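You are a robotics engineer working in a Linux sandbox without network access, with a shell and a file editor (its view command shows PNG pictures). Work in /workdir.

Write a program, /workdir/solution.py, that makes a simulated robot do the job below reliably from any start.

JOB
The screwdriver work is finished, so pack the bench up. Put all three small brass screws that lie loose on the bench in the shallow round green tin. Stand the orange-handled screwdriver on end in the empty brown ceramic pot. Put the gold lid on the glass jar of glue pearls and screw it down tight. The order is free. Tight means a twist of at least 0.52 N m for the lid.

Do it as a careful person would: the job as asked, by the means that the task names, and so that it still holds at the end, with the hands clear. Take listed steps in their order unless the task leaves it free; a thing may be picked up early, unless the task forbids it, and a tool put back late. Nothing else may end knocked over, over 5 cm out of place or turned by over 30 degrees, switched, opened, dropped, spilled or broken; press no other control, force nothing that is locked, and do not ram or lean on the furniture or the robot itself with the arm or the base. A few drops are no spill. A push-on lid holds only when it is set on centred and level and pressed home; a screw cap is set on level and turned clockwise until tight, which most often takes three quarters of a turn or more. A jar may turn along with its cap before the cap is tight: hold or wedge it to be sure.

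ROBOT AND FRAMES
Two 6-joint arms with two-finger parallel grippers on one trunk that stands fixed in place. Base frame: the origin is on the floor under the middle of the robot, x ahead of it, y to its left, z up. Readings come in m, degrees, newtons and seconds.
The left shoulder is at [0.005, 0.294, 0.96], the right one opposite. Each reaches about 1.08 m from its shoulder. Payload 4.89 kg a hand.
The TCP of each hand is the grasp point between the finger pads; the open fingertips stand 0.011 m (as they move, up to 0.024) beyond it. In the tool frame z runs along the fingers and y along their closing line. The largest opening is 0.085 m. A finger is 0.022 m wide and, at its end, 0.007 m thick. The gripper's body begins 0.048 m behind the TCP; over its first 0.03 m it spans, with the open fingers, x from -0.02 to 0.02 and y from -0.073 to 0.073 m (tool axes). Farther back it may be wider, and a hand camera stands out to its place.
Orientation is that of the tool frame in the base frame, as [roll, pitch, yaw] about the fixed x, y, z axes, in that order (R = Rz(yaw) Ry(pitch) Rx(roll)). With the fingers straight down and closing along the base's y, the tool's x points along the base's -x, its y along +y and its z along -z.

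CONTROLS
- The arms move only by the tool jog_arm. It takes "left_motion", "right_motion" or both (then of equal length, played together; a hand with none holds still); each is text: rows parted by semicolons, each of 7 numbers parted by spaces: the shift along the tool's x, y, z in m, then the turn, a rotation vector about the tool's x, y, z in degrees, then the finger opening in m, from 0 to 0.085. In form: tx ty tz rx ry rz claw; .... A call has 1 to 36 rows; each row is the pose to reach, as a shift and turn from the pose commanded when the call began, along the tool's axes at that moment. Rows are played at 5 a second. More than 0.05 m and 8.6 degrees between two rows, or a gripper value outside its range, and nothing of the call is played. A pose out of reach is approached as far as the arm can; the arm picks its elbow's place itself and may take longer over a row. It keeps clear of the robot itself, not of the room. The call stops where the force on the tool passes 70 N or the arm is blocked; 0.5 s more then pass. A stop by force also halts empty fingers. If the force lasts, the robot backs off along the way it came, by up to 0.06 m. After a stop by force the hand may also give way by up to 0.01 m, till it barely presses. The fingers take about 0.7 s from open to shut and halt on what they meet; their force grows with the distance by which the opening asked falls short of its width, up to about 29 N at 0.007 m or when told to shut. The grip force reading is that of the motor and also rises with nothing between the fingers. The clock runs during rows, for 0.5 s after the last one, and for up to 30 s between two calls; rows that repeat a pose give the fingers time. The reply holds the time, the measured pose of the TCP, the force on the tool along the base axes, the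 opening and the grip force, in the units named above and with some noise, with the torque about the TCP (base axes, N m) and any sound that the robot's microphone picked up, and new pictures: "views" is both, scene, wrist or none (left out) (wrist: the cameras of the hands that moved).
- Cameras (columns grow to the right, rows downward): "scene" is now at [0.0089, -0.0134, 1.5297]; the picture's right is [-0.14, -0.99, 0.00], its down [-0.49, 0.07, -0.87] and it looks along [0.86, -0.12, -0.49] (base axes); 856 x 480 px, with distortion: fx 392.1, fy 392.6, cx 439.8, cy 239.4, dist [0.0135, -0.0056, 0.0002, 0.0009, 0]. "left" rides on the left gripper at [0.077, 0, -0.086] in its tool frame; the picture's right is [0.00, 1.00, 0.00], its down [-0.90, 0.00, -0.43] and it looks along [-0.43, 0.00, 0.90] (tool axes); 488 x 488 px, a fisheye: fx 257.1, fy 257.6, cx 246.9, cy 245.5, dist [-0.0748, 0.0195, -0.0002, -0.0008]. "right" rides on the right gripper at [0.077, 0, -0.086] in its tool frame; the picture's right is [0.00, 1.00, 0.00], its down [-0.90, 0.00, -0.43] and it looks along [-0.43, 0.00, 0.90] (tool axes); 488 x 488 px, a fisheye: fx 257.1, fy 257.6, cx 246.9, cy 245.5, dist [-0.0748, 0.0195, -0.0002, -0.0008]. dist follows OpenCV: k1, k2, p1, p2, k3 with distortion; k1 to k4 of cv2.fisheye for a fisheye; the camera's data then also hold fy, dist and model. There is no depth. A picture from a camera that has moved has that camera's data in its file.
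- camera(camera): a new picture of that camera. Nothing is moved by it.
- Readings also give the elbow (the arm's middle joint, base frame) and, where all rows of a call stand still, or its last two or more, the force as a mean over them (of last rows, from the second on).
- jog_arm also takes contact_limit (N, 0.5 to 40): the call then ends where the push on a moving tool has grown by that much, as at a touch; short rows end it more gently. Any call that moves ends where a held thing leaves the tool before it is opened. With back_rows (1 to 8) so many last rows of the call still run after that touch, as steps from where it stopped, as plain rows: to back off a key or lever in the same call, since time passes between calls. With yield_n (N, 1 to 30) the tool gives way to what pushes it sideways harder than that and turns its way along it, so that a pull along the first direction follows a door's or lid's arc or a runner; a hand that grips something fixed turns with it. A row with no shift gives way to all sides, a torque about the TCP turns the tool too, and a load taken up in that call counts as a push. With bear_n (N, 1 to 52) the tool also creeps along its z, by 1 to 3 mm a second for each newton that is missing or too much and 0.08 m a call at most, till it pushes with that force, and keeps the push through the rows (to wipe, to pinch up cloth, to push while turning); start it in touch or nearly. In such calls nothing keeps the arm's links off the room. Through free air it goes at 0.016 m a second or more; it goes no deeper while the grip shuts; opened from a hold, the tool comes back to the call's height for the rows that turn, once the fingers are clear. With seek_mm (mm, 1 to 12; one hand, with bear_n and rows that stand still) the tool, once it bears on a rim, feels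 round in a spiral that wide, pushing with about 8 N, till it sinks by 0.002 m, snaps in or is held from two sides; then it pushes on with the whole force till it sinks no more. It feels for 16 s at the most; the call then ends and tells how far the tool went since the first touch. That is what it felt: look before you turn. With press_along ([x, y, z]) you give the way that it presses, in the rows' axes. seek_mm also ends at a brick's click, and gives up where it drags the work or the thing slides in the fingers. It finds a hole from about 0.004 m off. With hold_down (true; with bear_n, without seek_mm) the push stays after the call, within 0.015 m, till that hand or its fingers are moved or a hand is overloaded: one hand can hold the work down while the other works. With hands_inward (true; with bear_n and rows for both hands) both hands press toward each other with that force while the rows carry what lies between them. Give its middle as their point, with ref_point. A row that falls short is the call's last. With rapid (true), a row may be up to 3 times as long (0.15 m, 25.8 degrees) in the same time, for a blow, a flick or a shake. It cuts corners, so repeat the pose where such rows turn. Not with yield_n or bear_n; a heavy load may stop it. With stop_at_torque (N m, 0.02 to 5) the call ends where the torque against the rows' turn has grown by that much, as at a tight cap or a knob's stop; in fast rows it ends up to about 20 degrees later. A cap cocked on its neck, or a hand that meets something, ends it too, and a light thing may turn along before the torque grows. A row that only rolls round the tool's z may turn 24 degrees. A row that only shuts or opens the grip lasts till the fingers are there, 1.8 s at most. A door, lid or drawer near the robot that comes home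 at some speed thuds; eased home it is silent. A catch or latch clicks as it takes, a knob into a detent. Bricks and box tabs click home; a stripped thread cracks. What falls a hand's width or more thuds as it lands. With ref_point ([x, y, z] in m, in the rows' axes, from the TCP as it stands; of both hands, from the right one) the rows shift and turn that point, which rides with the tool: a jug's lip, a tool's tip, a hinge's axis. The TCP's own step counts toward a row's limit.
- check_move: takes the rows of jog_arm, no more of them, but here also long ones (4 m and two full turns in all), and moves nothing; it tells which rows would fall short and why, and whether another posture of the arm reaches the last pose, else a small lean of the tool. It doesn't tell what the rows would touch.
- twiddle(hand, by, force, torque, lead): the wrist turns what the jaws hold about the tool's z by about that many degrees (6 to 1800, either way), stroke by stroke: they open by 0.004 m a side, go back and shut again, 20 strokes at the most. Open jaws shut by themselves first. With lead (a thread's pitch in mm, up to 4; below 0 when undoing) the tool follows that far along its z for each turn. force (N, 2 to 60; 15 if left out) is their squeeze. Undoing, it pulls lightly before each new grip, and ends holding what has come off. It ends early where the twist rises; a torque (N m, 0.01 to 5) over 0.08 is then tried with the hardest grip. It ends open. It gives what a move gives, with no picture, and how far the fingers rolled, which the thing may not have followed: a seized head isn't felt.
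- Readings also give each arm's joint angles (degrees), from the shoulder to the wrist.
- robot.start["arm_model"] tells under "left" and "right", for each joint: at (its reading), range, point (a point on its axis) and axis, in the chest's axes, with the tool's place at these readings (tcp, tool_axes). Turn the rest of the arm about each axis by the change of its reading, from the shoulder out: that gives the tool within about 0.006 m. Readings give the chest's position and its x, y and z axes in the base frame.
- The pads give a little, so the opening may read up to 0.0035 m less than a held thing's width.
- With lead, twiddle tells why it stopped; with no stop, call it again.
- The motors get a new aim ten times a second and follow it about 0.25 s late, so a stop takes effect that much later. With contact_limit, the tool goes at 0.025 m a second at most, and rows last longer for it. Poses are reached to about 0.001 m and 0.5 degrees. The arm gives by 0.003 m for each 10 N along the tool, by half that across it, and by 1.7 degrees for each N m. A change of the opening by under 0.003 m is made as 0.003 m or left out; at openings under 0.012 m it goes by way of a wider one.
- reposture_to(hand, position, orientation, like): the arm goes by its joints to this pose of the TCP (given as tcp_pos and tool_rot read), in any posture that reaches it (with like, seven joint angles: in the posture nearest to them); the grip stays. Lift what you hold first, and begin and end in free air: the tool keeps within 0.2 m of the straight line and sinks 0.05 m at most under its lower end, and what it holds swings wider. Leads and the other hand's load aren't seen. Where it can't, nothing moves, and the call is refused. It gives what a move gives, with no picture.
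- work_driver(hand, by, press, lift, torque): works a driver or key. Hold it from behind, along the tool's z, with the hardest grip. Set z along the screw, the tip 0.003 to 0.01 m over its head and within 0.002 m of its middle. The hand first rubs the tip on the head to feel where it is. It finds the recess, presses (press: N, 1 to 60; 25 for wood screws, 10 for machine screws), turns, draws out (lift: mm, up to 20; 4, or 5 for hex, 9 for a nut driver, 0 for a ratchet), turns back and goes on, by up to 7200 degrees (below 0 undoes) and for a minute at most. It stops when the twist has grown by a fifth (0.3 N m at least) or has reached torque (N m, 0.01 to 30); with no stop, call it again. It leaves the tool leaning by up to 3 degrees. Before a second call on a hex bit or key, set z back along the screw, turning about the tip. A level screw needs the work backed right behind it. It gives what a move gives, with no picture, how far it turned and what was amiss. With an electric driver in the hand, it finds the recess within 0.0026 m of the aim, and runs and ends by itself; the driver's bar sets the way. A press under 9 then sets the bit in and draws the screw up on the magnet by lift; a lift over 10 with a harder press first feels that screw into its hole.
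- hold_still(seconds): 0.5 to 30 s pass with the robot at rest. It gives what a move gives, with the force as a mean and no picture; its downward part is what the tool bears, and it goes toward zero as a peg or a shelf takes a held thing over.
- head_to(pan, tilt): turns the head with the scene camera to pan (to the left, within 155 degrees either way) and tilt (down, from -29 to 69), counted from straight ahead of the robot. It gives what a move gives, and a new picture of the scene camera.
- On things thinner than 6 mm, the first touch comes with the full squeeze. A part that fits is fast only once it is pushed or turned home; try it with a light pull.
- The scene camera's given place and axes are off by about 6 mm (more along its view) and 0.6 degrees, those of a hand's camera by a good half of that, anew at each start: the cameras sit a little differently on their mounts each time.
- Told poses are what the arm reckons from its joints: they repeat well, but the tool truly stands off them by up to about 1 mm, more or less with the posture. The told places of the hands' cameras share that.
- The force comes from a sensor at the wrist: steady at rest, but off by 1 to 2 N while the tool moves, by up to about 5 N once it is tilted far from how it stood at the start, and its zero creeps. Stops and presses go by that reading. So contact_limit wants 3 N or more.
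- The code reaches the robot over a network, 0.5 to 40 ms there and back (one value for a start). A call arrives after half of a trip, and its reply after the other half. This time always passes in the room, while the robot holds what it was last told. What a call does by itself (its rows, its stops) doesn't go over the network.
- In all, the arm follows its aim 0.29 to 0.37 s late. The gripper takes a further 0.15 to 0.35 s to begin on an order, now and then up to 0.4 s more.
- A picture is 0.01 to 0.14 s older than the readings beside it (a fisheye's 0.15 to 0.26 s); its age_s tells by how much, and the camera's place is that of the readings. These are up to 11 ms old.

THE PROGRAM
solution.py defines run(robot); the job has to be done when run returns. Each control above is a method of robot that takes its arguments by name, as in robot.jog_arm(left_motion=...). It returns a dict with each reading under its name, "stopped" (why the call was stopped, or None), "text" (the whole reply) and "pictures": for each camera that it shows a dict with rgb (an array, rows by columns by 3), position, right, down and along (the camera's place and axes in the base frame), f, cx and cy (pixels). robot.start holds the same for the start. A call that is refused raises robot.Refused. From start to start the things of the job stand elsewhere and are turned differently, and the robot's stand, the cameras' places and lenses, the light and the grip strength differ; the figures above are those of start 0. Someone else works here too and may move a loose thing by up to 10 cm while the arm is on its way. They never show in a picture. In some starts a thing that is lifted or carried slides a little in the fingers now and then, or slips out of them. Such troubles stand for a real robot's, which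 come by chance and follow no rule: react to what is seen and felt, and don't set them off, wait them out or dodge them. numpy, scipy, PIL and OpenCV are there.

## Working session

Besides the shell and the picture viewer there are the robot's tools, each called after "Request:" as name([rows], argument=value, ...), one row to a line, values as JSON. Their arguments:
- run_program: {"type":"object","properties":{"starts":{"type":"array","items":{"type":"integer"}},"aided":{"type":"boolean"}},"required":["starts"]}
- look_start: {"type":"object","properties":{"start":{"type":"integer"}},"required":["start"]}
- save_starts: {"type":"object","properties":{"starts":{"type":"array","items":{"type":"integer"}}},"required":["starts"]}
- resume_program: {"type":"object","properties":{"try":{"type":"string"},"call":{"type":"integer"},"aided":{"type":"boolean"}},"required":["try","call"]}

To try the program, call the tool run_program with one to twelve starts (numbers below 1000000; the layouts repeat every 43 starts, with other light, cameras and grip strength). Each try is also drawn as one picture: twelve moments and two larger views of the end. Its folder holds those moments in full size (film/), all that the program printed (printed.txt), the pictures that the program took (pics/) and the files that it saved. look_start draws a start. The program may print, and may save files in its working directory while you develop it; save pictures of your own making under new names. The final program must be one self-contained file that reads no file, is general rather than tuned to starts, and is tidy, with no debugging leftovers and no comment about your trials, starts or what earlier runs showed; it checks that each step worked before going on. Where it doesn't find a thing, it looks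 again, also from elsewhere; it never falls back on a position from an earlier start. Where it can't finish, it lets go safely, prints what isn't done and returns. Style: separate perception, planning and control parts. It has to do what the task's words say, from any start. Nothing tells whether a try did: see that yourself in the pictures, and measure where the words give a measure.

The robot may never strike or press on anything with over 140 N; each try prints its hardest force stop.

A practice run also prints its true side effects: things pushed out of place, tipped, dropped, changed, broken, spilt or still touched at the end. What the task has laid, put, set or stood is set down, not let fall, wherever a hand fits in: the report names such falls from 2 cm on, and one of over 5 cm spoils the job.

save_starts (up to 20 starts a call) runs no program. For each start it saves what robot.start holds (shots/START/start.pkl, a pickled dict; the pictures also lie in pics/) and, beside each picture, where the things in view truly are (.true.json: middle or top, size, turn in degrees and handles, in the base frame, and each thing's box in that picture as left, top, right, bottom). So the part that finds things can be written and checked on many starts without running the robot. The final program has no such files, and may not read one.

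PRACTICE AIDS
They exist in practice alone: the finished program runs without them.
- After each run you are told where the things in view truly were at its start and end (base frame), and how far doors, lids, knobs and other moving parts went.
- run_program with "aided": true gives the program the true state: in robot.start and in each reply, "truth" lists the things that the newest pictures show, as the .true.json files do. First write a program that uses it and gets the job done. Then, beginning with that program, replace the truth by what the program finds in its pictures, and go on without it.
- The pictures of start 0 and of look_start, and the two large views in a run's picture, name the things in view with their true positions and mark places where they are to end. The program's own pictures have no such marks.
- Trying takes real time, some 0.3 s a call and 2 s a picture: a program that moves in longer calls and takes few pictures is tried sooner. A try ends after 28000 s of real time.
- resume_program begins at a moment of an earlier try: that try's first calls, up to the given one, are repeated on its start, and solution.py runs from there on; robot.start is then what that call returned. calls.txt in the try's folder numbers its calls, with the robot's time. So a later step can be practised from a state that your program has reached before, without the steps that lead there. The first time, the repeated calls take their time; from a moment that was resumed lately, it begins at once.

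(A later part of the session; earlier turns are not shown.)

```bash
cd /workdir && wc -l src/*.py && cat src/24_bench.py
```

```text
   18 src/00_head.py
  127 src/10_geometry.py
   41 src/15_shapes.py
  170 src/20_view.py
   60 src/21_calib.py
  230 src/22_kinds.py
  210 src/24_bench.py
  115 src/30_arm.py
  166 src/38_grasps.py
  312 src/40_planner.py
  193 src/50_control.py
  307 src/60_worker.py
  124 src/70_job.py
 2073 total


@dataclass(eq=False)
class Thing:
    """One thing of the job. Its frame lies under its middle, x along its axis (toward a tip or head)."""
    kind: object
    frame: np.ndarray
    fit: float = 1.0

    @property
    def place(self):
        return self.frame[:3, 3]

    @property
    def heading(self):
        return heading_of(self.frame[:3, 0])

    @property
    def doubtful(self):
        """Stains and glints can pass for a screw with a poor fit."""
        return self.kind is SCREW and self.fit < 0.5

    def distance(self, points):
        return self.kind.distance(transform(np.linalg.inv(self.frame), points))


def sweep_heights(views, grid, level, tallest=0.1, step=0.003):
    """For each cell, the height at which the views' edges fall together; 0 where none do."""
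    heights, points, plans = np.arange(0.0, tallest, step), grid.points(level), []
    for view in views:
        tones, seen = view.sample(points)
        detail = blur(tones[..., LIGHT], 0.001 / grid.cell) - blur(tones[..., LIGHT], 0.004 / grid.cell)
        detail /= np.sqrt(blur(detail ** 2, 0.005 / grid.cell) + 0.04 ** 2)
        weight = np.sqrt(view.trust(points)) * shrink(seen, 3)
        plans.append(np.dstack([detail * weight, weight]).astype(np.float32))
    agreement = []
    for height in heights:
        layers = []
        for view, plan in zip(views, plans):
            eye = view.pose[:3, 3]
            scale = 1 - height / (eye[2] - level)
            toward_eye = np.column_stack([scale * np.eye(2), grid.index(eye)[::-1] * (1 - scale)])
            layers.append(cv2.warpAffine(plan, toward_eye, grid.shape[::-1]))
        pairs = blur(np.sum(layers, axis=0) ** 2 - np.sum(np.square(layers), axis=0), 0.006 / grid.cell)
        agreement.append(pairs[..., 0] / (pairs[..., 1] + 0.02))
    return np.where(np.max(agreement, axis=0) > 0.22, heights[np.argmax(agreement, axis=0)], 0.0)


def smooth_relief(heights, raised, cell):
    """Drops crumbs, fills gaps, and gives each raised cell the median height of those around it."""
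    raised = ndimage.binary_opening(raised, np.ones((3, 3)))
    window, median = round(0.04 / cell), np.zeros(heights.shape)
    count = ndimage.uniform_filter(raised.astype(float), window)
    for height in np.unique(heights[raised]):
        as_high = ndimage.uniform_filter((raised & (heights >= height)).astype(float), window)
        median[as_high > 0.5 * count + 1e-6] = height
    filled = ndimage.binary_fill_holes(ndimage.binary_closing(raised, np.ones((window // 3,) * 2)))
    pieces, _ = ndimage.label(filled)
    return median * filled * (np.bincount(pieces.ravel())[pieces] * cell ** 2 > 0.0006)


class Bench:
    """What is known of the bench: its top, the fixed clutter on it and the things of the job."""

    AREA = Grid.between((0.52, -0.72), (1.14, 0.56), 0.002)

    def __init__(self):
        self.level, self.edge = ROUGH_BENCH_HEIGHT, self.AREA.corner[0]
        self.relief = np.zeros(self.AREA.shape)
        self.things, self.standing = [], []

    def all_of(self, kind):
        return [thing for thing in self.things if thing.kind.name == kind.name]

    def clearance(self, points, but=()):
        """Distance from the points to the nearest thing of the job."""
        distances = [thing.distance(points) for thing in self.things if thing not in but and not thing.doubtful]
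        return np.min(distances + [np.ones(points.shape[:-1])], axis=0)

    def covered(self, points, margin):
        """Which points of the top lie under or within `margin` of a thing other than a screw."""
        covered = np.zeros(points.shape[:-1], bool)
        for thing in self.things:
            if isinstance(thing.kind, Round):
                covered |= np.linalg.norm((points - thing.place)[..., :2], axis=-1) < thing.kind.radius + margin
            elif thing.kind is DRIVER:
                covered |= thing.distance(points + DRIVER.axis_height * UP) < margin
        return covered

    def relief_at(self, points):
        return ndimage.map_coordinates(self.relief, np.moveaxis(self.AREA.index(points), -1, 0), order=0)

    def pitfalls(self, points, drop, load):
        """How bad it would be for the load to fall this far at the points.

        It may stray off the edge, the more so from a height, or land among clutter or in a vessel.
        """
        harm = 4.0 * drop + 3.0 * ramp((self.edge - points[..., 0]) / (0.03 + 0.7 * drop), -1.0, 0.0)
        harm += 0.5 * (self.relief_at(points) > 0)
        for thing in self.things:
            if isinstance(thing.kind, Round) and thing is not load:
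                aside = np.linalg.norm((points - thing.place)[..., :2], axis=-1) - thing.kind.radius
                harm += 3.0 * ramp(-aside, -0.04, -0.01) * (drop > max(thing.kind.height, 0.05))
        return harm

    def calibrate(self, views):
        self.level = calibrate(views, self.AREA.with_cell(0.001), self.level)

    def map_clutter(self, views):
        points, cell = self.AREA.points(self.level), self.AREA.cell
        clutter, glare = merge(views, self.AREA, self.level, [clutter_cue, glare_cue]).values()
        in_view = np.any([view.sample(points)[1] for view in views], axis=0)
        self.edge = points[np.argmax(np.median(np.where(in_view, clutter, 1.0), axis=1) < 0.3), 0, 0]
        heights = sweep_heights(views, self.AREA, self.level)
        raised = (heights > 0.005) & (blur(clutter + glare, 0.006 / cell) > 0.22) & (points[..., 0] > self.edge + 0.03)
        self.relief = smooth_relief(heights, raised & ~self.covered(points, 0.015), cell)

    def sight(self, views, kind, near=None, within=0.0):
        """The things of this kind that the views show, anywhere or within a distance of a point."""
        small = kind.name == SCREW.name
        if near is None:
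            area = self.AREA.with_cell(0.001) if small else self.AREA
        else:
            area = Grid.around(near, within + (DRIVER.length / 2 if kind is DRIVER else 0.06), 0.001)
        points = area.points(self.level)
        allowed = np.ones(area.shape, bool)
        if small:
            allowed = (points[..., 0] > self.edge + 0.002) & ~self.covered(points, 0.004)
            outlines = [thing.place + thing.kind.outline() for thing in self.things if isinstance(thing.kind, Round)]
            views = [view.without(outlines) for view in views]
        if kind is STANDING_SCREW:
            allowed &= points[..., 0] > self.edge + 0.012
            allowed &= np.linalg.norm((points - near)[..., :2], axis=-1) < within
        found = []
        for frame, fit in itertools.islice(kind.sightings(views, area, self.level, allowed), 10 if small else 1):
            on_top = not small or self.relief_at(frame[None, :3, 3])[0] < 0.015
            if fit > kind.least_fit and on_top and (near is None or apart(frame[:3, 3], near) < within):
                found.append(Thing(kind, frame, fit))
        return sorted(found, key=lambda thing: -thing.fit)

    def find_things(self, views, lifted, slips):
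        """Models the bench anew.

        What has been `lifted` may be in its place by now; near the `slips`, a screw may have landed on its head.
        """
        self.things = []
        tin, pot, jar, lid, driver = (self.sight(views, kind) for kind in (TIN, POT, JAR, LID, DRIVER))
        shut = self.sight(views, SHUT_JAR) if lifted[LID.name] else []
        if shut and (not lid or shut[0].fit > lid[0].fit):
            jar, lid = shut, []
        if pot and lifted[DRIVER.name] and collar_shows(pot[0], views):
            pot[0].kind, driver = FULL_POT, []
        self.things = tin + pot + jar + lid + driver
        self.map_clutter(views)
        screws = self.sight(views, SCREW)[:5]
        self.things += screws
        suspects = slips if all(screw.doubtful for screw in screws) else []
        self.standing = [screw for place in suspects for screw in self.sight(views, STANDING_SCREW, place, 0.1)]

    def review(self, view):
        """Makes sure that the view shows none of the tall things in a new place."""
        for thing in self.all_of(POT) + self.all_of(JAR):
            for found in self.sight([view], thing.kind, thing.place, MOVED_BY_AT_MOST):
                if found.fit > 0.45 and apart(found.place, thing.place) > 0.025:
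                    thing.frame = found.frame
                    raise Trouble(f"the {thing.kind.name} has been moved")

    def relocate(self, thing, view):
        """Corrects a thing's place from a close view."""
        found = self.sight([view], thing.kind, thing.place, 0.03 if thing.kind is SCREW else 0.018)
        if not found or found[0].fit < 0.33:
            raise OutOfSight(f"the {thing.kind.name} does not show where it was expected")
        thing.frame, thing.fit = found[0].frame, found[0].fit


def screws_in(tin, view):
    """How many screws lie in the tin, and points that cover them."""
    grid = Grid.around(tin.place, TIN.radius, 0.0005)
    points = grid.points(tin.place[2] + TIN_FLOOR + SCREW.axis_height)
    tones, seen = view.sample(points)
    eye = view.pose[:3, 3]
    at_rim = points + (eye - points) * (tin.place[2] + TIN.height - points[..., 2:]) / (eye[2] - points[..., 2:])
    inside = np.maximum(*(np.linalg.norm((p - tin.place)[..., :2], axis=-1) for p in (points, at_rim))) < 0.04
    brass = seen & inside & (blur(green_cue(tones, grid.cell), 1.5) < 0.5)
    pieces, _ = ndimage.label(ndimage.binary_closing(brass, np.ones((5, 5))))
    shares = np.bincount(pieces.ravel()) * grid.cell ** 2 / SCREW_AREA
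    shares[0] = 0.0
    return sum(max(1, round(share)) for share in shares if share > 0.3), points[shares[pieces] > 0.3][::5]


def orange_area(point, radius, view):
    """How much bright orange the view shows around a point, and what share of that spot is in sight."""
    toward = unit(view.pose[:3, 3] - point)
    across = unit(np.cross(toward, [0.01, 0.0, 1.0]))
    a, b = np.mgrid[-radius:radius:0.001, -radius:radius:0.001][..., None]
    tones, seen = view.sample(point + a * across + b * np.cross(toward, across))
    return np.sum(ramp(tones[..., ORANGE], 0.22, 0.32) * seen) * 0.001 ** 2, seen.mean()


def collar_shows(pot, views):
    """Whether the screwdriver's orange collar shows in the pot's mouth."""
    mouth = pot.place + (POT.height + 0.013) * UP
    areas, in_sight = np.transpose([orange_area(mouth, 0.03, view) for view in views])
    distances = np.array([np.linalg.norm(view.pose[:3, 3] - mouth) for view in views])
    return np.average(areas, weights=(in_sight / distances) ** 4 + 1e-9) > 0.00019


def butt_shows(frame, view):
    """Whether the orange butt of a screwdriver with this frame shows in the view."""
    return orange_area(transform(frame, [[-0.093, 0.0, DRIVER.axis_height]])[0], 0.014, view)[0] > 0.00012
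```

```bash
cd /workdir && cat src/60_worker.py src/70_job.py
```

```text
STATIONS = {"left": ((0.70, 0.39, -30), (0.86, 0.35, -70), (0.86, 0.20, -110), (0.60, 0.25, 0), (0.68, 0.12, 20),
                     (0.86, 0.06, 110)),
            "right": ((0.68, -0.52, 30), (0.86, -0.43, 110), (0.68, -0.32, -20), (0.86, -0.22, -110),
                      (0.86, -0.07, -70), (0.62, -0.12, 10))}
STATION_SHIFTS = ((0.0, 0.0), (0.02, 0.05), (0.03, -0.05), (-0.03, 0.02))
LOOK_SHIFTS = ((0.0, 0.0, 0.0), (0.01, 0.06, 0.0), (0.01, -0.06, 0.0))
SURVEY_HEIGHT = 0.27
JAR_WEIGHT = 2.1
SEATING_PUSH = 5.0
PINCH_TRIES, SEAT_TRIES = 4, 12
LEAST_TURN, MOST_TURN = 150.0, 450.0


class Worker:
    """The robot's skills. Each checks its own outcome and draws back before it reports trouble."""

    def __init__(self, robot):
        rig = Rig(robot)
        self.hands = [Hand(rig, side) for side in ("left", "right")]
        self.bench = Bench()
        self.planner = Planner(self.bench, self.hands)
        self.surveys = 0
        self.lifted = defaultdict(list)  # for each kind of thing, the places where one was taken up

    def go(self, hand, pose, but=()):
        hand.follow(self.planner.route(hand, pose, but))

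    def look(self, hand):
        view = hand.look()
        self.bench.review(view)
        return view

    def park(self, but=None):
        """Draws the arms back; the one that is left out stays, unless its wrist is flipped."""
        for hand in self.hands:
            if (hand is not but or hand.wrist < 0) and np.abs(hand.joints - PARKED).max() > 10.0:
                self.go(hand, hand.arm.poses(PARKED if hand.wrist > 0 else SIDEWAYS))
                if hand.wrist < 0:
                    hand.reposture(PARKED)

    def survey(self):
        """Looks the whole bench over, from other places each time, and models it anew."""
        shift, views = STATION_SHIFTS[self.surveys % len(STATION_SHIFTS)], []
        height = SURVEY_HEIGHT + (0.06 if self.lifted[DRIVER.name] else 0.0)
        for hand in self.hands:
            self.park(but=hand)
            hand.opening = OPEN
            for x, y, heading in STATIONS[hand.side]:
                cost, pose = self.planner.vantage(hand, np.array([x + shift[0], y + shift[1], 0.0]), height, heading)
                if cost < np.inf:
                    self.go(hand, pose)
                    views.append(hand.look())
        self.park()
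        if not self.surveys:
            self.bench.calibrate(views)
        self.surveys += 1
        self.bench.find_things(views, self.lifted, [place for hand in self.hands for place in hand.slips])

    def inspect(self, thing, hand=None, heading=None):
        """Looks down on a thing from close by, if need be from several sides, and corrects its place.

        Returns the view that showed it.
        """
        height = max(0.2, thing.kind.height + 0.15)
        if not hand:
            hand = min(self.hands, key=lambda each: self.planner.vantage(each, thing.place, height)[0])
            self.park(but=hand)
        hand.opening = OPEN
        for shift in LOOK_SHIFTS[:1] if thing.doubtful else LOOK_SHIFTS:
            cost, pose = self.planner.vantage(hand, thing.place + shift, height, heading)
            if cost < np.inf:
                self.go(hand, pose)
                view = self.look(hand)
                with contextlib.suppress(OutOfSight):
                    self.bench.relocate(thing, view)
                    return view
        raise OutOfSight(f"the {thing.kind.name} does not show where it was expected")

    def _hover_over(self, thing, goals):
        """Brings a hand over the thing, going by what its own camera sees; returns it and its grasp."""
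        looked, hidden = None, False
        for _ in range(5):
            plan = self.planner.transfer(thing, goals)
            if not plan:
                raise OutOfReach(f"no hand can take the {thing.kind.name} where it belongs")
            hand, grasp = plan
            hover = backed(grasp.pose, HOVER)
            length, angle = pose_gap(hand.pose, hover)
            ready = hand is looked and (hidden or length < 0.015 and angle < 15.0)
            self.park(but=hand)
            hand.opening = float(grasp.opening)
            self.go(hand, hover)
            if ready:
                return hand, grasp
            try:
                self.bench.relocate(thing, self.look(hand))
            except OutOfSight:
                self.inspect(thing, hand)
                hidden = True
            looked = hand
        raise Trouble(f"the {thing.kind.name} shows in another place at each look")

    def _close_on(self, hand, thing, grasp):
        on_bench = thing.kind is SCREW
        hand.feel(backed(grasp.pose, -0.004 * on_bench))
        if (grasp.pose[:3, 3] - hand.pose[:3, 3]) @ grasp.pose[:3, 2] > 0.0035:
            self.planner.shun(grasp, 3.0)
            raise Trouble(f"the fingers met something on their way to the {thing.kind.name}")
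        if on_bench:
            rise_of_lower_finger = (grasp.opening - grasp.width) / 2 * abs(grasp.pose[2, 1])
            hand.move(shifted(hand.pose, -rise_of_lower_finger * UP))
            hand.pinch()
        else:
            hand.settle(grasp.pose)
            hand.grip(grasp.width, thing.kind.name)

    def pick(self, thing, goals):
        """Takes the thing up in a grasp that suits the goals; returns the hand."""
        for tries_left in reversed(range(PINCH_TRIES if thing.kind is SCREW else 1)):
            hand, grasp = self._hover_over(thing, goals)
            try:
                self._close_on(hand, thing, grasp)
                break
            except Trouble:
                self.planner.shun(grasp, 1.0)
                hand.set_opening(float(grasp.opening))
                hand.move(backed(hand.pose, HOVER))
                if not tries_left:
                    raise
        gripped = shifted(hand.pose, grasp.pose[:3, 1] * ((grasp.pose - hand.pose)[:3, 3] @ grasp.pose[:3, 1]))
        hand.load = Load(thing, np.linalg.inv(gripped) @ thing.frame, hand.width, hand.pose)
        self.lifted[thing.kind.name].append(thing.place)
        hand.move(shifted(hand.pose, CARRY_HEIGHT * UP), 0.008)
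        return hand

    def place(self, hand, goals_now):
        """Carries the load to the best of its goals, looks at the target again and sets the load down."""
        goals = goals_now()
        target = goals.target and goals.target.kind
        if target is POT:
            self.go(hand, self.planner.turning_place(hand, goals.target))
        if target:
            hover = shifted(self.planner.release(hand, goals), goals.rise * UP)
            self.go(hand, self.planner.peek(hand, hover))
            view = self.look(hand)
            if target is POT and not butt_shows(hand.pose @ hand.load.local, view):
                raise Trouble("the screwdriver has shifted in the fingers")
            self.bench.relocate(goals.target, view)
            goals = goals_now()
        pose = self.planner.release(hand, goals)
        self.go(hand, shifted(pose, goals.rise * UP), (goals.target,))
        if target is JAR:
            self.seat_lid(hand, pose)
        else:
            self.lower(hand, pose, goals.rise, goals.leeway)
        if target is POT and butt_shows(hand.pose @ hand.load.local, hand.look()):
            hand.move(shifted(pose, goals.rise * UP))
            raise Trouble("the screwdriver has missed the pot")
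        hand.load.thing.frame = hand.pose @ hand.load.local
        hand.let_go()

    @staticmethod
    def lower(hand, pose, rise, leeway):
        """Lowers the load from `rise` above the pose until it touches, which it must do within `leeway`."""
        hand.settle(shifted(pose, rise * UP))
        if not hand.feel(shifted(pose, -0.015 * UP)) or hand.pose[2, 3] - pose[2, 3] > leeway:
            hand.move(shifted(pose, rise * UP))
            raise Trouble(f"the {hand.load.thing.kind.name} did not come to rest at the height where it should")

    @staticmethod
    def seat_lid(hand, pose):
        """Feels the lid onto the neck, where it shows its seat by its depth and by taking up the jar's weight.

        While it lands on the rim instead, the torque tells on which side the neck lies.
        """
        search, unladen, deep_landings = SeatSearch(), None, 0
        for _ in range(SEAT_TRIES):
            offset = search.likeliest()
            above = shifted(pose, offset + 0.015 * UP)
            hand.move(above)
            hand.settle(above)
            (*_, free_force), free_torque = hand.sense()
            unladen = free_force if unladen is None else unladen
            if not hand.feel(shifted(above, -0.028 * UP)):
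                break
            hand.press(max(SEATING_PUSH + unladen, 1.0))
            toward_neck = np.cross(UP, hand.sense()[1] - free_torque)
            landed = hand.pose
            deep = landed[2, 3] - pose[2, 3] < 0.0035
            deep_landings += deep
            hand.move(shifted(landed, 0.006 * UP))
            weight = max(unladen, free_force) - hand.sense()[0][2]
            if weight > (0.45 if deep else 0.75) * JAR_WEIGHT or deep_landings == 3:
                if hand.feel(shifted(landed, -0.015 * UP)):
                    return
            if not deep:
                search.missed(offset, toward_neck)
        hand.move(shifted(pose, 0.015 * UP))
        raise Trouble("the lid does not find its seat on the jar")

    def topple(self, screw):
        """Tips over a screw that stands on its head."""
        hand, before, after = self.planner.nudge(screw)
        self.park(but=hand)
        hand.opening = SHUT
        self.go(hand, backed(before, HOVER))
        if not hand.feel(before):
            hand.feel(after)
        hand.move(backed(hand.pose, HOVER))

    def carry(self, thing, goals_now):
        """Takes the thing to one of its goals, by way of the bench's middle if no one hand can."""
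        try:
            hand = self.pick(thing, goals_now())
        except OutOfReach:
            halfway = self.planner.halfway(thing, goals_now())
            self.place(self.pick(thing, halfway), lambda: halfway)
            hand = self.pick(thing, goals_now())
        self.place(hand, goals_now)

    def take_hold(self, capping, jar):
        """Grips the jar from the side, while the other hand's camera makes sure of its place."""
        holder = capping.holder
        self.park()
        holder.opening = OPEN
        holder.reposture(SIDEWAYS)
        planned = jar.place.copy()
        self.go(holder, backed(capping.hold, HOLD_HOVER))
        self.inspect(jar, capping.turner, capping.heading)
        hold = shifted(capping.hold, jar.place - planned)
        holder.settle(backed(hold, HOLD_HOVER))
        if holder.feel(hold):
            raise Trouble("the fingers met something on their way to the jar")
        holder.grip(2 * JAR.radius - 0.001, "jar")

    def screw_down(self, capping, jar):
        """Runs the lid down stroke by stroke, then tightens it until the twist is measured to be enough."""
        turner = capping.turner
        self.inspect(jar, turner, capping.heading)
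        start = make_pose(jar.place + (LID_SEAT + LID_GRIP - 0.002) * UP, tool_axes(capping.heading))
        turner.opening = 0.08
        self.go(turner, backed(start, HOVER))
        turner.settle(backed(start, HOVER))
        try:
            if turner.feel(start):
                raise Trouble("the fingers met something on their way to the lid")
            turned, snug = 0.0, False
            while not snug and turned < MOST_TURN:
                self._regrip(turner, start)
                snug = turner.spin(capping.sweep)
                turned += roll_between(start, turner.pose)
            if not LEAST_TURN < turned < MOST_TURN:
                self._take_lid_off(turner)
                raise Trouble("the lid does not run in its thread")
            for _ in range(2):
                self._regrip(turner, start)
                if turner.wrench(capping.sweep) > ENOUGH_TWIST:
                    return
            raise Trouble("the lid does not get tight")
        finally:
            if not turner.load:
                turner.set_opening(REGRIP_OPENING)
                turner.move(backed(turner.pose, HOVER))

    @staticmethod
    def _regrip(turner, start):
        if turner.opening == SHUT:
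            turner.set_opening(REGRIP_OPENING)
            turner.move(start)
        turner.settle(start)
        turner.grip(2 * LID.radius - 0.001, "lid")

    @staticmethod
    def _take_lid_off(turner):
        if turner.unscrew(MOST_TURN + 180.0):
            lid = Thing(LID, level_pose(turner.pose[:3, 3] - LID_GRIP * UP, 0.0))
            turner.load = Load(lid, np.linalg.inv(turner.pose) @ lid.frame, turner.width, turner.pose)
            turner.move(backed(turner.pose, 0.02))

    def give_up_hold(self, capping):
        """Lets go of the jar; a lid that had to come off again goes to a bare spot of the bench."""
        holder, turner = capping.holder, capping.turner
        if holder.wrist < 0:
            holder.set_opening(OPEN)
            holder.move(backed(holder.pose, HOLD_HOVER), 0.008)
        if turner.load:
            self.park(but=turner)
            spots = bench_goals(self.planner.free_places(turner.load.thing, 0.06)[:12], np.arange(0.0, 360.0, 30.0))
            self.place(turner, lambda: spots)

    def put_back(self, hand):
        """Returns the load to where it was taken up, or failing that sets it down on the spot."""
        try:
            way = self.planner.route(hand, shifted(hand.load.taken_at, 0.025 * UP))
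            if not hand.follow(way, contact_limit=3 * TOUCH):
                self.lower(hand, hand.load.taken_at, 0.025, 0.025)
                hand.let_go()
        finally:
            if hand.load:
                hand.let_go(lower_first=True)

    def empty_hands(self):
        for hand in self.hands:
            if hand.load:
                self.put_back(hand)


# ======================================================================================
# The job
# ======================================================================================

SCREW_COUNT = 3
MOST_FAILURES = 8


class Job:
    """The three parts of the job, each of which can be taken up again after trouble."""

    def __init__(self, robot):
        self.worker = Worker(robot)
        self.bench, self.planner = self.worker.bench, self.worker.planner
        self.tried_places = []
        self.lid_is_tight = False

    def the(self, kind):
        for thing in self.bench.all_of(kind):
            return thing
        raise Trouble(f"the {kind.name} was not found")

    def next_screw(self):
        """The best sighting of a screw, those tried before coming last; a doubtful one is looked at first."""
        for screw in sorted(self.bench.all_of(SCREW), key=lambda thing: -thing.fit + 0.1 * sum(
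                apart(thing.place, place) < 0.01 for place in self.tried_places)):
            self.tried_places.append(screw.place)
            try:
                if screw.doubtful:
                    self.worker.inspect(screw)
                return screw
            except OutOfSight:
                self.bench.things.remove(screw)
        for screw in self.bench.standing:
            self.worker.topple(screw)
        raise Trouble("no further screw was found lying on the bench")

    def pack_screws(self):
        tin = self.the(TIN)
        while True:
            count, taken = screws_in(tin, self.worker.inspect(tin))
            if min(count, len(self.worker.lifted[SCREW.name])) >= SCREW_COUNT:
                return
            screw = self.next_screw()
            self.worker.carry(screw, lambda: tin_goals(tin, taken))
            self.bench.things.remove(screw)

    def move_jar(self, jar, place):
        if apart(jar.place, place) > 0.015:
            self.worker.carry(jar, lambda: bench_goals([place]))

    def seal_jar(self):
        jar = self.the(JAR)
        if not self.lid_is_tight:
            self.worker.inspect(jar)
            self.worker.park()
            self.move_jar(jar, self.planner.work_place(jar, self.bench.all_of(LID)))
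            if jar.kind is not SHUT_JAR:
                lid = self.the(LID)
                self.worker.carry(lid, lambda: jar_goals(jar))
                self.bench.things.remove(lid)
                jar.kind = SHUT_JAR
            capping = self.planner.capping(jar)
            if not capping:
                raise Trouble("the hands cannot both work on the jar where it stands")
            try:
                self.worker.take_hold(capping, jar)
                self.worker.screw_down(capping, jar)
                self.lid_is_tight = True
            finally:
                self.worker.give_up_hold(capping)
            self.worker.park()
        if self.worker.lifted[JAR.name]:
            self.move_jar(jar, self.worker.lifted[JAR.name][0])

    def stand_driver(self):
        pot = self.the(POT)
        if pot.kind is FULL_POT:
            return
        driver = self.the(DRIVER)
        self.worker.inspect(pot)
        self.worker.carry(driver, lambda: pot_goals(pot))
        self.bench.things.remove(driver)
        pot.kind = FULL_POT
        hand = min(self.worker.hands, key=lambda each: apart(each.pose[:3, 3], pot.place))
        if not collar_shows(pot, [hand.look()]):
            raise Trouble("the screwdriver does not show in the pot")

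    @staticmethod
    def attempt(*steps):
        """Takes the steps in turn and tells whether they all went through; no fault may leave a load aloft."""
        try:
            for step in steps:
                step()
        except Exception as trouble:
            print(f"Trouble: {trouble}.")
            return False
        return True

    def run(self):
        undone = {self.pack_screws: "the screws are not all in the tin",
                  self.seal_jar: "the jar does not stand in its place with the lid tight",
                  self.stand_driver: "the screwdriver does not stand in the pot"}
        failures, up_to_date = Counter(), False
        while undone:
            part = min(undone, key=lambda each: failures[each] // (MOST_FAILURES // 2))
            if failures[part] >= MOST_FAILURES:
                break
            preparations = () if up_to_date else (self.worker.empty_hands, self.worker.survey)
            up_to_date = self.attempt(*preparations, part)
            if up_to_date:
                del undone[part]
            else:
                failures[part] += 1
        self.attempt(self.worker.empty_hands)
        self.attempt(self.worker.park)
        for complaint in undone.values():
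            print(f"Not done: {complaint}.")


def run(robot):
    Job(robot).run()
```

```bash
cd /workdir && cat src/22_kinds.py src/20_view.py; cat /tmp/u1.py
```

```text
def contrast(tone, cell, span):
    """By how much a tone exceeds its median over the surroundings, which are `span` wide."""
    coarse = cv2.resize(tone, None, fx=5 * cell / span, fy=5 * cell / span, interpolation=cv2.INTER_AREA)
    return tone - cv2.resize(cv2.medianBlur(coarse, 5), tone.shape[::-1])


def green_cue(tones, cell):
    return ramp(-tones[..., RED], 0.16, 0.3)


def gold_cue(tones, cell):
    """Yellow, or glaring more than the bench around it."""
    yellow = ramp(tones[..., YELLOW], 0.04, 0.22) * ramp(-tones[..., RED], -0.14, -0.06)
    return np.maximum(yellow, tones[..., GLARE] * ramp(contrast(tones[..., LIGHT], cell, 0.125), 0.04, 0.18))


def hollow_cue(tones, cell):
    """Brown and in deep shade, with the shade's edge brought out."""
    light = tones[..., LIGHT]
    shade = (ramp(-light, 0.3, 0.9) + ramp(blur(light, 0.003 / cell) - light, -0.12, 0.12)) / 2
    return shade * ramp(-np.abs(blur(tones[..., RED], 0.002 / cell)), -0.2, -0.1)


def orange_cue(tones, cell):
    return ramp(tones[..., ORANGE], 0.1, 0.22)


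def rubber_cue(tones, cell):
    return ramp(-tones[..., YELLOW], 0.06, 0.14) * ramp(-tones[..., LIGHT], 0.1, 0.35)


def speck_cue(tones, cell):
    """Whatever stands out from the surface around it in shade or hue."""
    light, yellow = (contrast(tones[..., tone], cell, 0.025) for tone in (LIGHT, YELLOW))
    return ramp(np.hypot(light / 0.4, yellow / 0.17), 0.25, 1.0)


def brass_cue(tones, cell):
    """Specks that glint, or have a yellow close by that is purer than that of wood or stains."""
    window = np.ones((2 * round(0.0016 / cell) + 1,) * 2, np.uint8)
    light, red, yellow, _, glare = np.moveaxis(blur(tones, 0.0015 / cell), -1, 0)
    glint = glare * (1 - blur(glare, 0.008 / cell)) ** 4
    glint += 0.25 * np.maximum(light - blur(light, 0.003 / cell) - 0.02, 0.0)
    golden = ramp(cv2.dilate(yellow - 1.8 * np.abs(red), window) + cv2.dilate(glint, window), -0.025, 0.03)
    return cv2.morphologyEx(speck_cue(tones, cell), cv2.MORPH_CLOSE, window) * golden


def clutter_cue(tones, cell):
    """Whatever is not plain bench top."""
    hue = np.hypot(tones[..., RED], tones[..., YELLOW])
    foreign = np.maximum(ramp(hue, 0.08, 0.16), ramp(-tones[..., LIGHT], 0.6, 1.0))
    return np.maximum(speck_cue(tones, cell), foreign)


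def glare_cue(tones, cell):
    return tones[..., GLARE] * ramp(tones[..., LIGHT], 0.05, 0.2)


def merge(views, grid, z, cues):
    """Each cue on the level plane at height z, averaged over the views."""
    points = grid.points(z)
    totals, weights = np.zeros((len(cues), *grid.shape), np.float32), np.full(grid.shape, 0.01, np.float32)
    for view in views:
        tones, seen = view.sample(points)
        weight = view.trust(points) * shrink(seen, 2)
        totals += [weight * cue(tones, grid.cell) for cue in cues]
        weights += weight
    return dict(zip(cues, totals / weights))


@dataclass(frozen=True)
class Round:
    """A kind of upright round thing: its size, and the rings of a cue that mark it at some height.

    Each band is (inner radius, outer radius, weight). A full fit scores about 1.
    """
    name: str
    radius: float
    height: float
    hollow: bool
    marked_at: float
    cue: object
    bands: tuple
    least_fit: float

    def distance(self, local):
        aside = np.hypot(local[..., 0], local[..., 1]) - self.radius
        aside, above = np.abs(aside + 0.002) - 0.002 if self.hollow else aside, local[..., 2] - self.height
        return np.hypot(np.maximum(aside, 0), np.maximum(above, 0)) + np.minimum(np.maximum(aside, above), 0)

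    def balls(self):
        ring = direction(np.arange(0.0, 360.0, 30.0)) * (self.radius - 0.007)
        heights = np.linspace(0.007, self.height - 0.007, math.ceil(self.height / 0.03))
        return np.array([[x, y, z, 0.007] for x, y, _ in ring for z in heights])

    def outline(self):
        ring = direction(np.arange(0.0, 360.0, 20.0)) * self.radius
        return np.vstack([ring, ring + self.height * UP])

    def _fits(self, views, grid, level):
        half = math.ceil(max(outer for _, outer, _ in self.bands) / grid.cell) + 1
        radius = np.hypot(*np.mgrid[-half:half + 1, -half:half + 1]) * grid.cell
        rings = [ramp(np.minimum(radius - inner, outer - radius), -grid.cell / 2, grid.cell / 2)
                 for inner, outer, _ in self.bands]
        kernel = sum(ring / ring.sum() * weight for ring, (*_, weight) in zip(rings, self.bands))
        points = grid.points(level + self.marked_at)
        total, weights = np.zeros(grid.shape), np.full(grid.shape, 0.01)
        for view in views:
            tones, seen = view.sample(points)
            in_sight = cv2.filter2D(seen.astype(np.float32), -1, np.abs(kernel) / np.abs(kernel).sum())
            weight = view.trust(points) * ramp(in_sight, 0.5, 0.9) ** 2
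            fit = cv2.filter2D(self.cue(tones, grid.cell) * seen, -1, kernel) / np.maximum(in_sight, 0.7)
            total, weights = total + weight * fit, weights + weight
        return total / weights

    def sightings(self, views, area, level, allowed):
        """Yields the best place for such a thing among the allowed cells, and the fit there."""
        rough = area.place(peak(self._fits(views, area, level) * allowed)[0], level)
        close = Grid.around(rough, self.radius + 0.025, 0.0005)
        nearby = np.linalg.norm(close.points(level) - rough, axis=-1) < 0.008
        index, fit = peak(self._fits(views, close, level) * nearby)
        yield level_pose(close.place(index, level), 0.0), fit


@dataclass(frozen=True)
class Patch:
    """A strip on both sides of a long thing's axis, from `start` to `end` as seen from its middle."""
    cue: object
    start: float
    end: float
    outer: float
    inner: float = 0.0

    def mean(self, marks, grid, middles, heading):
        """The cue's mean over the strip, for each of the places given for the thing's middle."""
        along = np.linspace(self.start, self.end, 11)[1::2, None, None] * direction(heading)
        across = np.linspace(self.inner, self.outer, 5)[1::2, None] * direction(heading + 90.0)
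        offsets = (along + np.vstack([-across, across])).reshape(-1, 3)
        where = grid.index(middles[:, None] + offsets)[..., ::-1].astype(np.float32)
        return cv2.remap(marks[self.cue], where, None, cv2.INTER_LINEAR).mean(axis=1)


@dataclass(frozen=True)
class Long:
    """A kind of long thing that lies flat: patches that must show their cue, and some that must not.

    `spine` lists (place along the axis, radius); `blank` pairs each patch with its weight.
    """
    name: str
    length: float
    axis_height: float
    spine: tuple
    marked: tuple
    blank: tuple
    least_fit: float

    @property
    def height(self):
        return 2 * self.axis_height

    def balls(self):
        return np.array([[along, 0.0, self.axis_height, radius] for along, radius in self.spine])

    def distance(self, local):
        return np.min([np.linalg.norm(local - ball[:3], axis=-1) - ball[3] for ball in self.balls()], axis=0)

    def _fits(self, marks, grid, middles, headings):
        fits = []
        for heading in headings:
            marked = [patch.mean(marks, grid, middles, heading) for patch in self.marked]
            spoilt = sum(weight * patch.mean(marks, grid, middles, heading) for patch, weight in self.blank)
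            fits.append((np.mean(marked, axis=0) + np.min(marked, axis=0)) / 2 - spoilt)
        return np.array(fits)

    def sightings(self, views, area, level, allowed):
        """Yields places for such a thing among the allowed cells, the best first, and their fits."""
        patches = self.marked + tuple(patch for patch, _ in self.blank)
        marks = merge(views, area, level + self.axis_height, list({patch.cue for patch in patches}))
        marks = {cue: mark * allowed for cue, mark in marks.items()}
        promise = marks[next(patch.cue for patch in self.marked if patch.start < 0 < patch.end)].ravel()
        strongest = np.argsort(promise)[-30000:]
        middles = area.points(level).reshape(-1, 3)[strongest[promise[strongest] > 0.25]]
        if not len(middles):
            return
        step = math.degrees(0.005 / self.length)
        headings = np.arange(0.0, 360.0, step)
        fits = self._fits(marks, area, middles, headings)
        while len(middles):
            row, column = np.unravel_index(np.argmax(fits), fits.shape)
            places = Grid.around(middles[column], 0.003, 0.0005).points(level).reshape(-1, 3)
            turns = headings[row] + np.linspace(-step, step, 13)
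            fine = self._fits(marks, area, places, turns)
            row, column = np.unravel_index(np.argmax(fine), fine.shape)
            frame = level_pose(places[column], turns[row])
            yield frame, float(fine[row, column])
            local = transform(np.linalg.inv(frame), area.points(level + self.axis_height))
            taken = (np.abs(local[..., 0]) < self.length / 2 + 0.002) & (np.abs(local[..., 1]) < 0.005)
            marks = {cue: mark * ~taken for cue, mark in marks.items()}
            along, across, _ = transform(np.linalg.inv(frame), middles).T
            others = np.hypot(along / 0.8, across / 0.3) > self.length
            middles, fits = middles[others], fits[:, others]


TIN = Round("tin", 0.044, 0.02, True, 0.02, green_cue,
            ((0.0, 0.038, 0.3), (0.038, 0.044, 0.7), (0.044, 0.05, -0.7), (0.05, 0.06, -0.3)), 0.45)
POT = Round("pot", 0.03, 0.085, True, 0.085, hollow_cue,
            ((0.0, 0.023, 0.4), (0.023, 0.026, 0.9), (0.026, 0.029, -1.3)), 0.5)
JAR = Round("jar", 0.034, 0.108, False, 0.092, gold_cue,
            ((0.021, 0.0255, -0.7), (0.0258, 0.0288, 1.4), (0.029, 0.034, -0.7)), 0.33)
LID = Round("lid", 0.029, 0.015, False, 0.013, gold_cue,
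            ((0.0, 0.025, 0.4), (0.025, 0.0285, 0.6), (0.0285, 0.032, -0.6), (0.032, 0.04, -0.4)), 0.38)
SHUT_JAR = replace(LID, name="jar", radius=0.034, height=0.115, marked_at=0.111)
STANDING_SCREW = Round("screw", 0.006, 0.029, False, 0.005, brass_cue, ((0.0, 0.005, 1.0), (0.008, 0.016, -1.0)), 0.6)
FULL_POT = replace(POT, radius=0.04, height=0.21, hollow=False)
DRIVER = Long("screwdriver", 0.204, 0.0155,
              ((-0.087, 0.015), (-0.07, 0.017), (-0.053, 0.017), (-0.036, 0.015), (-0.022, 0.0135),
               (-0.01, 0.0135), *((along, 0.005) for along in np.linspace(0.01, 0.098, 9))),
              (Patch(orange_cue, -0.102, -0.086, 0.013), Patch(rubber_cue, -0.085, -0.024, 0.013),
               Patch(orange_cue, -0.023, 0.001, 0.0125), Patch(speck_cue, 0.005, 0.1, 0.0025)),
              ((Patch(orange_cue, -0.084, -0.026, 0.02), 0.3), (Patch(orange_cue, 0.003, 0.012, 0.016), 0.3),
               (Patch(speck_cue, 0.02, 0.1, 0.012, 0.007), 0.4)), 0.33)
SCREW = Long("screw", 0.029, 0.004, ((-0.011, 0.0035), (-0.004, 0.0035), (0.003, 0.004), (0.01, 0.006)),
             (Patch(brass_cue, -0.013, -0.006, 0.0018), Patch(brass_cue, -0.006, 0.001, 0.0022),
              Patch(brass_cue, 0.001, 0.008, 0.0024), Patch(brass_cue, 0.008, 0.013, 0.0045)),
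             ((Patch(clutter_cue, -0.016, 0.004, 0.009, 0.0055), 0.45),
              (Patch(clutter_cue, 0.004, 0.016, 0.011, 0.0075), 0.45),
              (Patch(clutter_cue, -0.024, -0.017, 0.004), 0.35), (Patch(clutter_cue, 0.017, 0.024, 0.004), 0.35),
              (Patch(clutter_cue, -0.025, 0.025, 0.022, 0.011), 0.6)), 0.2)


# ======================================================================================
# Perception
# ======================================================================================

ROUGH_BENCH_HEIGHT = 0.935
TIN_FLOOR = 0.004
POT_FLOOR = 0.006
SCREW_AREA = 0.00014
MOVED_BY_AT_MOST = 0.11
LIGHT, RED, YELLOW, ORANGE, GLARE = range(5)


def ramp(values, low, high):
    return np.clip((values - low) / (high - low), 0.0, 1.0).astype(np.float32)


def blur(image, sigma):
    return cv2.GaussianBlur(image.astype(np.float32), (0, 0), sigma)


def shrink(mask, cells):
    return cv2.erode(mask.astype(np.uint8), np.ones((2 * cells + 1,) * 2, np.uint8)) > 0


def peak(score):
    """Index of the largest value, to a fraction of a cell, and that value."""
    top = np.array(np.unravel_index(np.argmax(score), score.shape))
    index = top.astype(float)
    for axis, step in enumerate(np.eye(2, dtype=int)):
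        if 0 < top[axis] < score.shape[axis] - 1:
            before, at, after = (score[tuple(top + k * step)] for k in (-1, 0, 1))
            index[axis] += 0.5 * (after - before) / (2 * at - before - after + 1e-9)
    return index, float(score[tuple(top)])


@dataclass(frozen=True)
class Grid:
    """A level raster over the bench: rows run along x, columns along y."""
    corner: tuple
    shape: tuple
    cell: float

    @classmethod
    def between(cls, low, high, cell):
        return cls((low[0], low[1]), tuple(round((high[i] - low[i]) / cell) + 1 for i in (0, 1)), cell)

    @classmethod
    def around(cls, point, radius, cell):
        return cls.between(np.subtract(point[:2], radius), np.add(point[:2], radius), cell)

    def with_cell(self, cell):
        return Grid.between(self.corner, self.place(np.subtract(self.shape, 1), 0.0), cell)

    def place(self, index, z):
        level = np.asarray(index, float) * self.cell + self.corner
        return np.concatenate([level, np.full(level.shape[:-1] + (1,), z)], axis=-1)

    def index(self, points):
        return (np.asarray(points)[..., :2] - self.corner) / self.cell

    def points(self, z):
        return self.place(np.moveaxis(np.indices(self.shape), 0, -1), z)


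class Lens:
    """A hand camera's fisheye optics, and how its true mount differs from the told one."""

    def __init__(self, picture):
        self.focal = np.array([picture["f"], picture["fy"]])
        self.centre = np.array([picture["cx"], picture["cy"]])
        self.bend = [*picture["dist"][3::-1], 1.0]
        self.mount = np.zeros(6)

    def _spread(self, angle):
        return angle * np.polyval(self.bend, angle ** 2)

    def pixels(self, local):
        aside = np.hypot(local[..., 0], local[..., 1]) + 1e-9
        scale = self._spread(np.arctan2(aside, local[..., 2])) / aside
        return local[..., :2] * scale[..., None] * self.focal + self.centre

    def rays(self, pixels):
        flat = (np.asarray(pixels, float) - self.centre) / self.focal
        spread, angles = np.linalg.norm(flat, axis=-1, keepdims=True) + 1e-9, np.linspace(0, 1.2, 400)
        angle = np.interp(spread, self._spread(angles), angles)
        return np.concatenate([flat / spread * np.sin(angle), np.cos(angle)], axis=-1)


def tones_of(rgb, on_bench):
    """A picture's tones: log ratios to the bench's colour, which takes out exposure and colour cast.

    LIGHT is the brightness, RED is red over green, YELLOW is green over blue. A clipped channel is
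    taken to be as bright as on wood, but for ORANGE as on the screwdriver. GLARE marks the clipping.
    """
    red, green, blue = np.moveaxis(np.log(rgb.astype(np.float32) + 8.0), -1, 0)
    red_clipped, green_clipped = (ramp(rgb[..., channel], 243.0, 252.0) for channel in (0, 1))
    glare = ramp(np.minimum(red, green), math.log(235), math.log(252))

    def on_wood(values, usable=True, shade=np.inf):
        wooden = on_bench & usable & (red > green + 0.02) & (np.abs(green - blue - 0.27) < 0.16)
        return np.median(values[wooden & (green > np.percentile(green[wooden], 80) - shade)]) if wooden.any() else 0.0

    wood_red = on_wood(red - green, red_clipped == 0, 0.2)
    wood_yellow = on_wood(green - blue, green_clipped == 0, 0.2)
    green += green_clipped * np.maximum(blue + wood_yellow - green, 0.0)
    red += red_clipped * np.maximum(green + wood_red - red, 0.0)
    light, redder, yellower = (red + green + blue) / 3, red - green - wood_red, green - blue - wood_yellow
    orange = redder + red_clipped * np.maximum(1.5 * yellower - redder, 0.0)
    return np.dstack([light - on_wood(light), redder, yellower, orange, glare])


class View:
    """The tones of one picture, with the parts masked out that show the robot's own hand."""

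    def __init__(self, picture, lens, opening):
        self.lens = lens
        self.told = make_pose(picture["position"], np.column_stack(
            [picture["right"], picture["down"], picture["along"]]))
        self.clear = np.ones(picture["rgb"].shape[:2], np.uint8)
        self._mask_hand(opening)
        self.tones = tones_of(picture["rgb"], (self.clear > 0) & self._over_bench())

    def _over_bench(self):
        """Which pixels look at the middle of the bench's depth, rather than at the floor or the wall."""
        rays = self.lens.rays(np.dstack(np.indices(self.clear.shape)[::-1])) @ self.told[:3, :3].T
        x, _, z = self.told[:3, 3]
        return np.abs(x + rays[..., 0] * (ROUGH_BENCH_HEIGHT - z) / np.minimum(rays[..., 2], -0.001) - 0.82) < 0.2

    def _mask_hand(self, opening):
        rows, columns = np.indices(self.clear.shape)
        self.clear[np.hypot(columns - self.lens.centre[0], rows - self.lens.centre[1]) > IMAGE_CIRCLE] = 0
        balls = np.vstack([finger_balls(opening), hand_balls(opening)])
        local = (balls[:, :3] - CAMERA_PLACE) @ CAMERA_AXES
        for centre, radius in zip(local, balls[:, 3]):
            distance = np.linalg.norm(centre)
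            if centre[2] > 0.4 * distance and distance > 2 * radius:
                size = self.lens.focal[0] * math.asin((radius + 0.002) / distance)
                cv2.circle(self.clear, tuple(int(v) for v in self.lens.pixels(centre)), int(size), 0, -1)

    def without(self, outlines):
        """The view with bodies masked out as well, each given by points on its outline."""
        view = copy.copy(self)
        view.clear = self.clear.copy()
        for outline in outlines:
            if np.all((outline - self.pose[:3, 3]) @ self.pose[:3, 2] > 0):
                cv2.fillConvexPoly(view.clear, cv2.convexHull(self.pixels(outline).round().astype(np.int32)), 0)
        return view

    @property
    def pose(self):
        mount = self.lens.mount
        return self.told @ make_pose(mount[:3], Rotation.from_rotvec(mount[3:]).as_matrix())

    def pixels(self, points):
        pose = self.pose
        return self.lens.pixels((points - pose[:3, 3]) @ pose[:3, :3])

    def sample(self, points):
        """The tones seen at a two-dimensional array of points, and which of them are in sight."""
        where = self.pixels(points).astype(np.float32)
        return (cv2.remap(self.tones, where, None, cv2.INTER_LINEAR, borderMode=cv2.BORDER_REPLICATE),
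                cv2.remap(self.clear, where, None, cv2.INTER_NEAREST) > 0)

    def trust(self, points):
        """How much this view counts at the points: most where it looks steeply and from near by."""
        sight = self.pose[:3, 3] - points
        distance = np.linalg.norm(sight, axis=-1)
        return (np.maximum(sight[..., 2], 0.0) / distance) ** 3 * (0.25 / distance) ** 2
exec(open('/workdir/dev/lib.py').read())
def runviews(run):
    D=pickle.load(open(f'/workdir/runs/{run}/log.pkl','rb')); out=[]; L={}
    for n,side,r,R in D['log']:
        if side=='scene': out.append(None); continue
        p=r['pictures'][side]
        if side not in L: L[side]=Lens(p); L[side].mount=D['mounts'][side]
        v=View(p,L[side],R[side+'_width']); v.rgb=p['rgb']; v.truth=r.get('truth',[]); out.append(v)
    return D,out
def runworld(run,which=0):
    D=pickle.load(open(f'/workdir/runs/{run}/log.pkl','rb'))
    B=Bench(); B.level,B.edge,B.relief=D['level'],D['edge'],D['relief']
    seen={}
    for n,side,r,R in (D['log'][:9] if which==0 else D['log'][-9:]):
        for t in r.get('truth',[]):
            if t['name'] in KINDS: seen[(t['name'],round(t['centre'][0],2),round(t['centre'][1],2))]=t
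    for t in seen.values(): B.things.append(Thing(KINDS[t['name']],level_pose(at_height(t['centre'],B.level),t['yaw'])))
    H=[FakeHand('left'),FakeHand('right')]
    return B,H,Planner(B,H)
```

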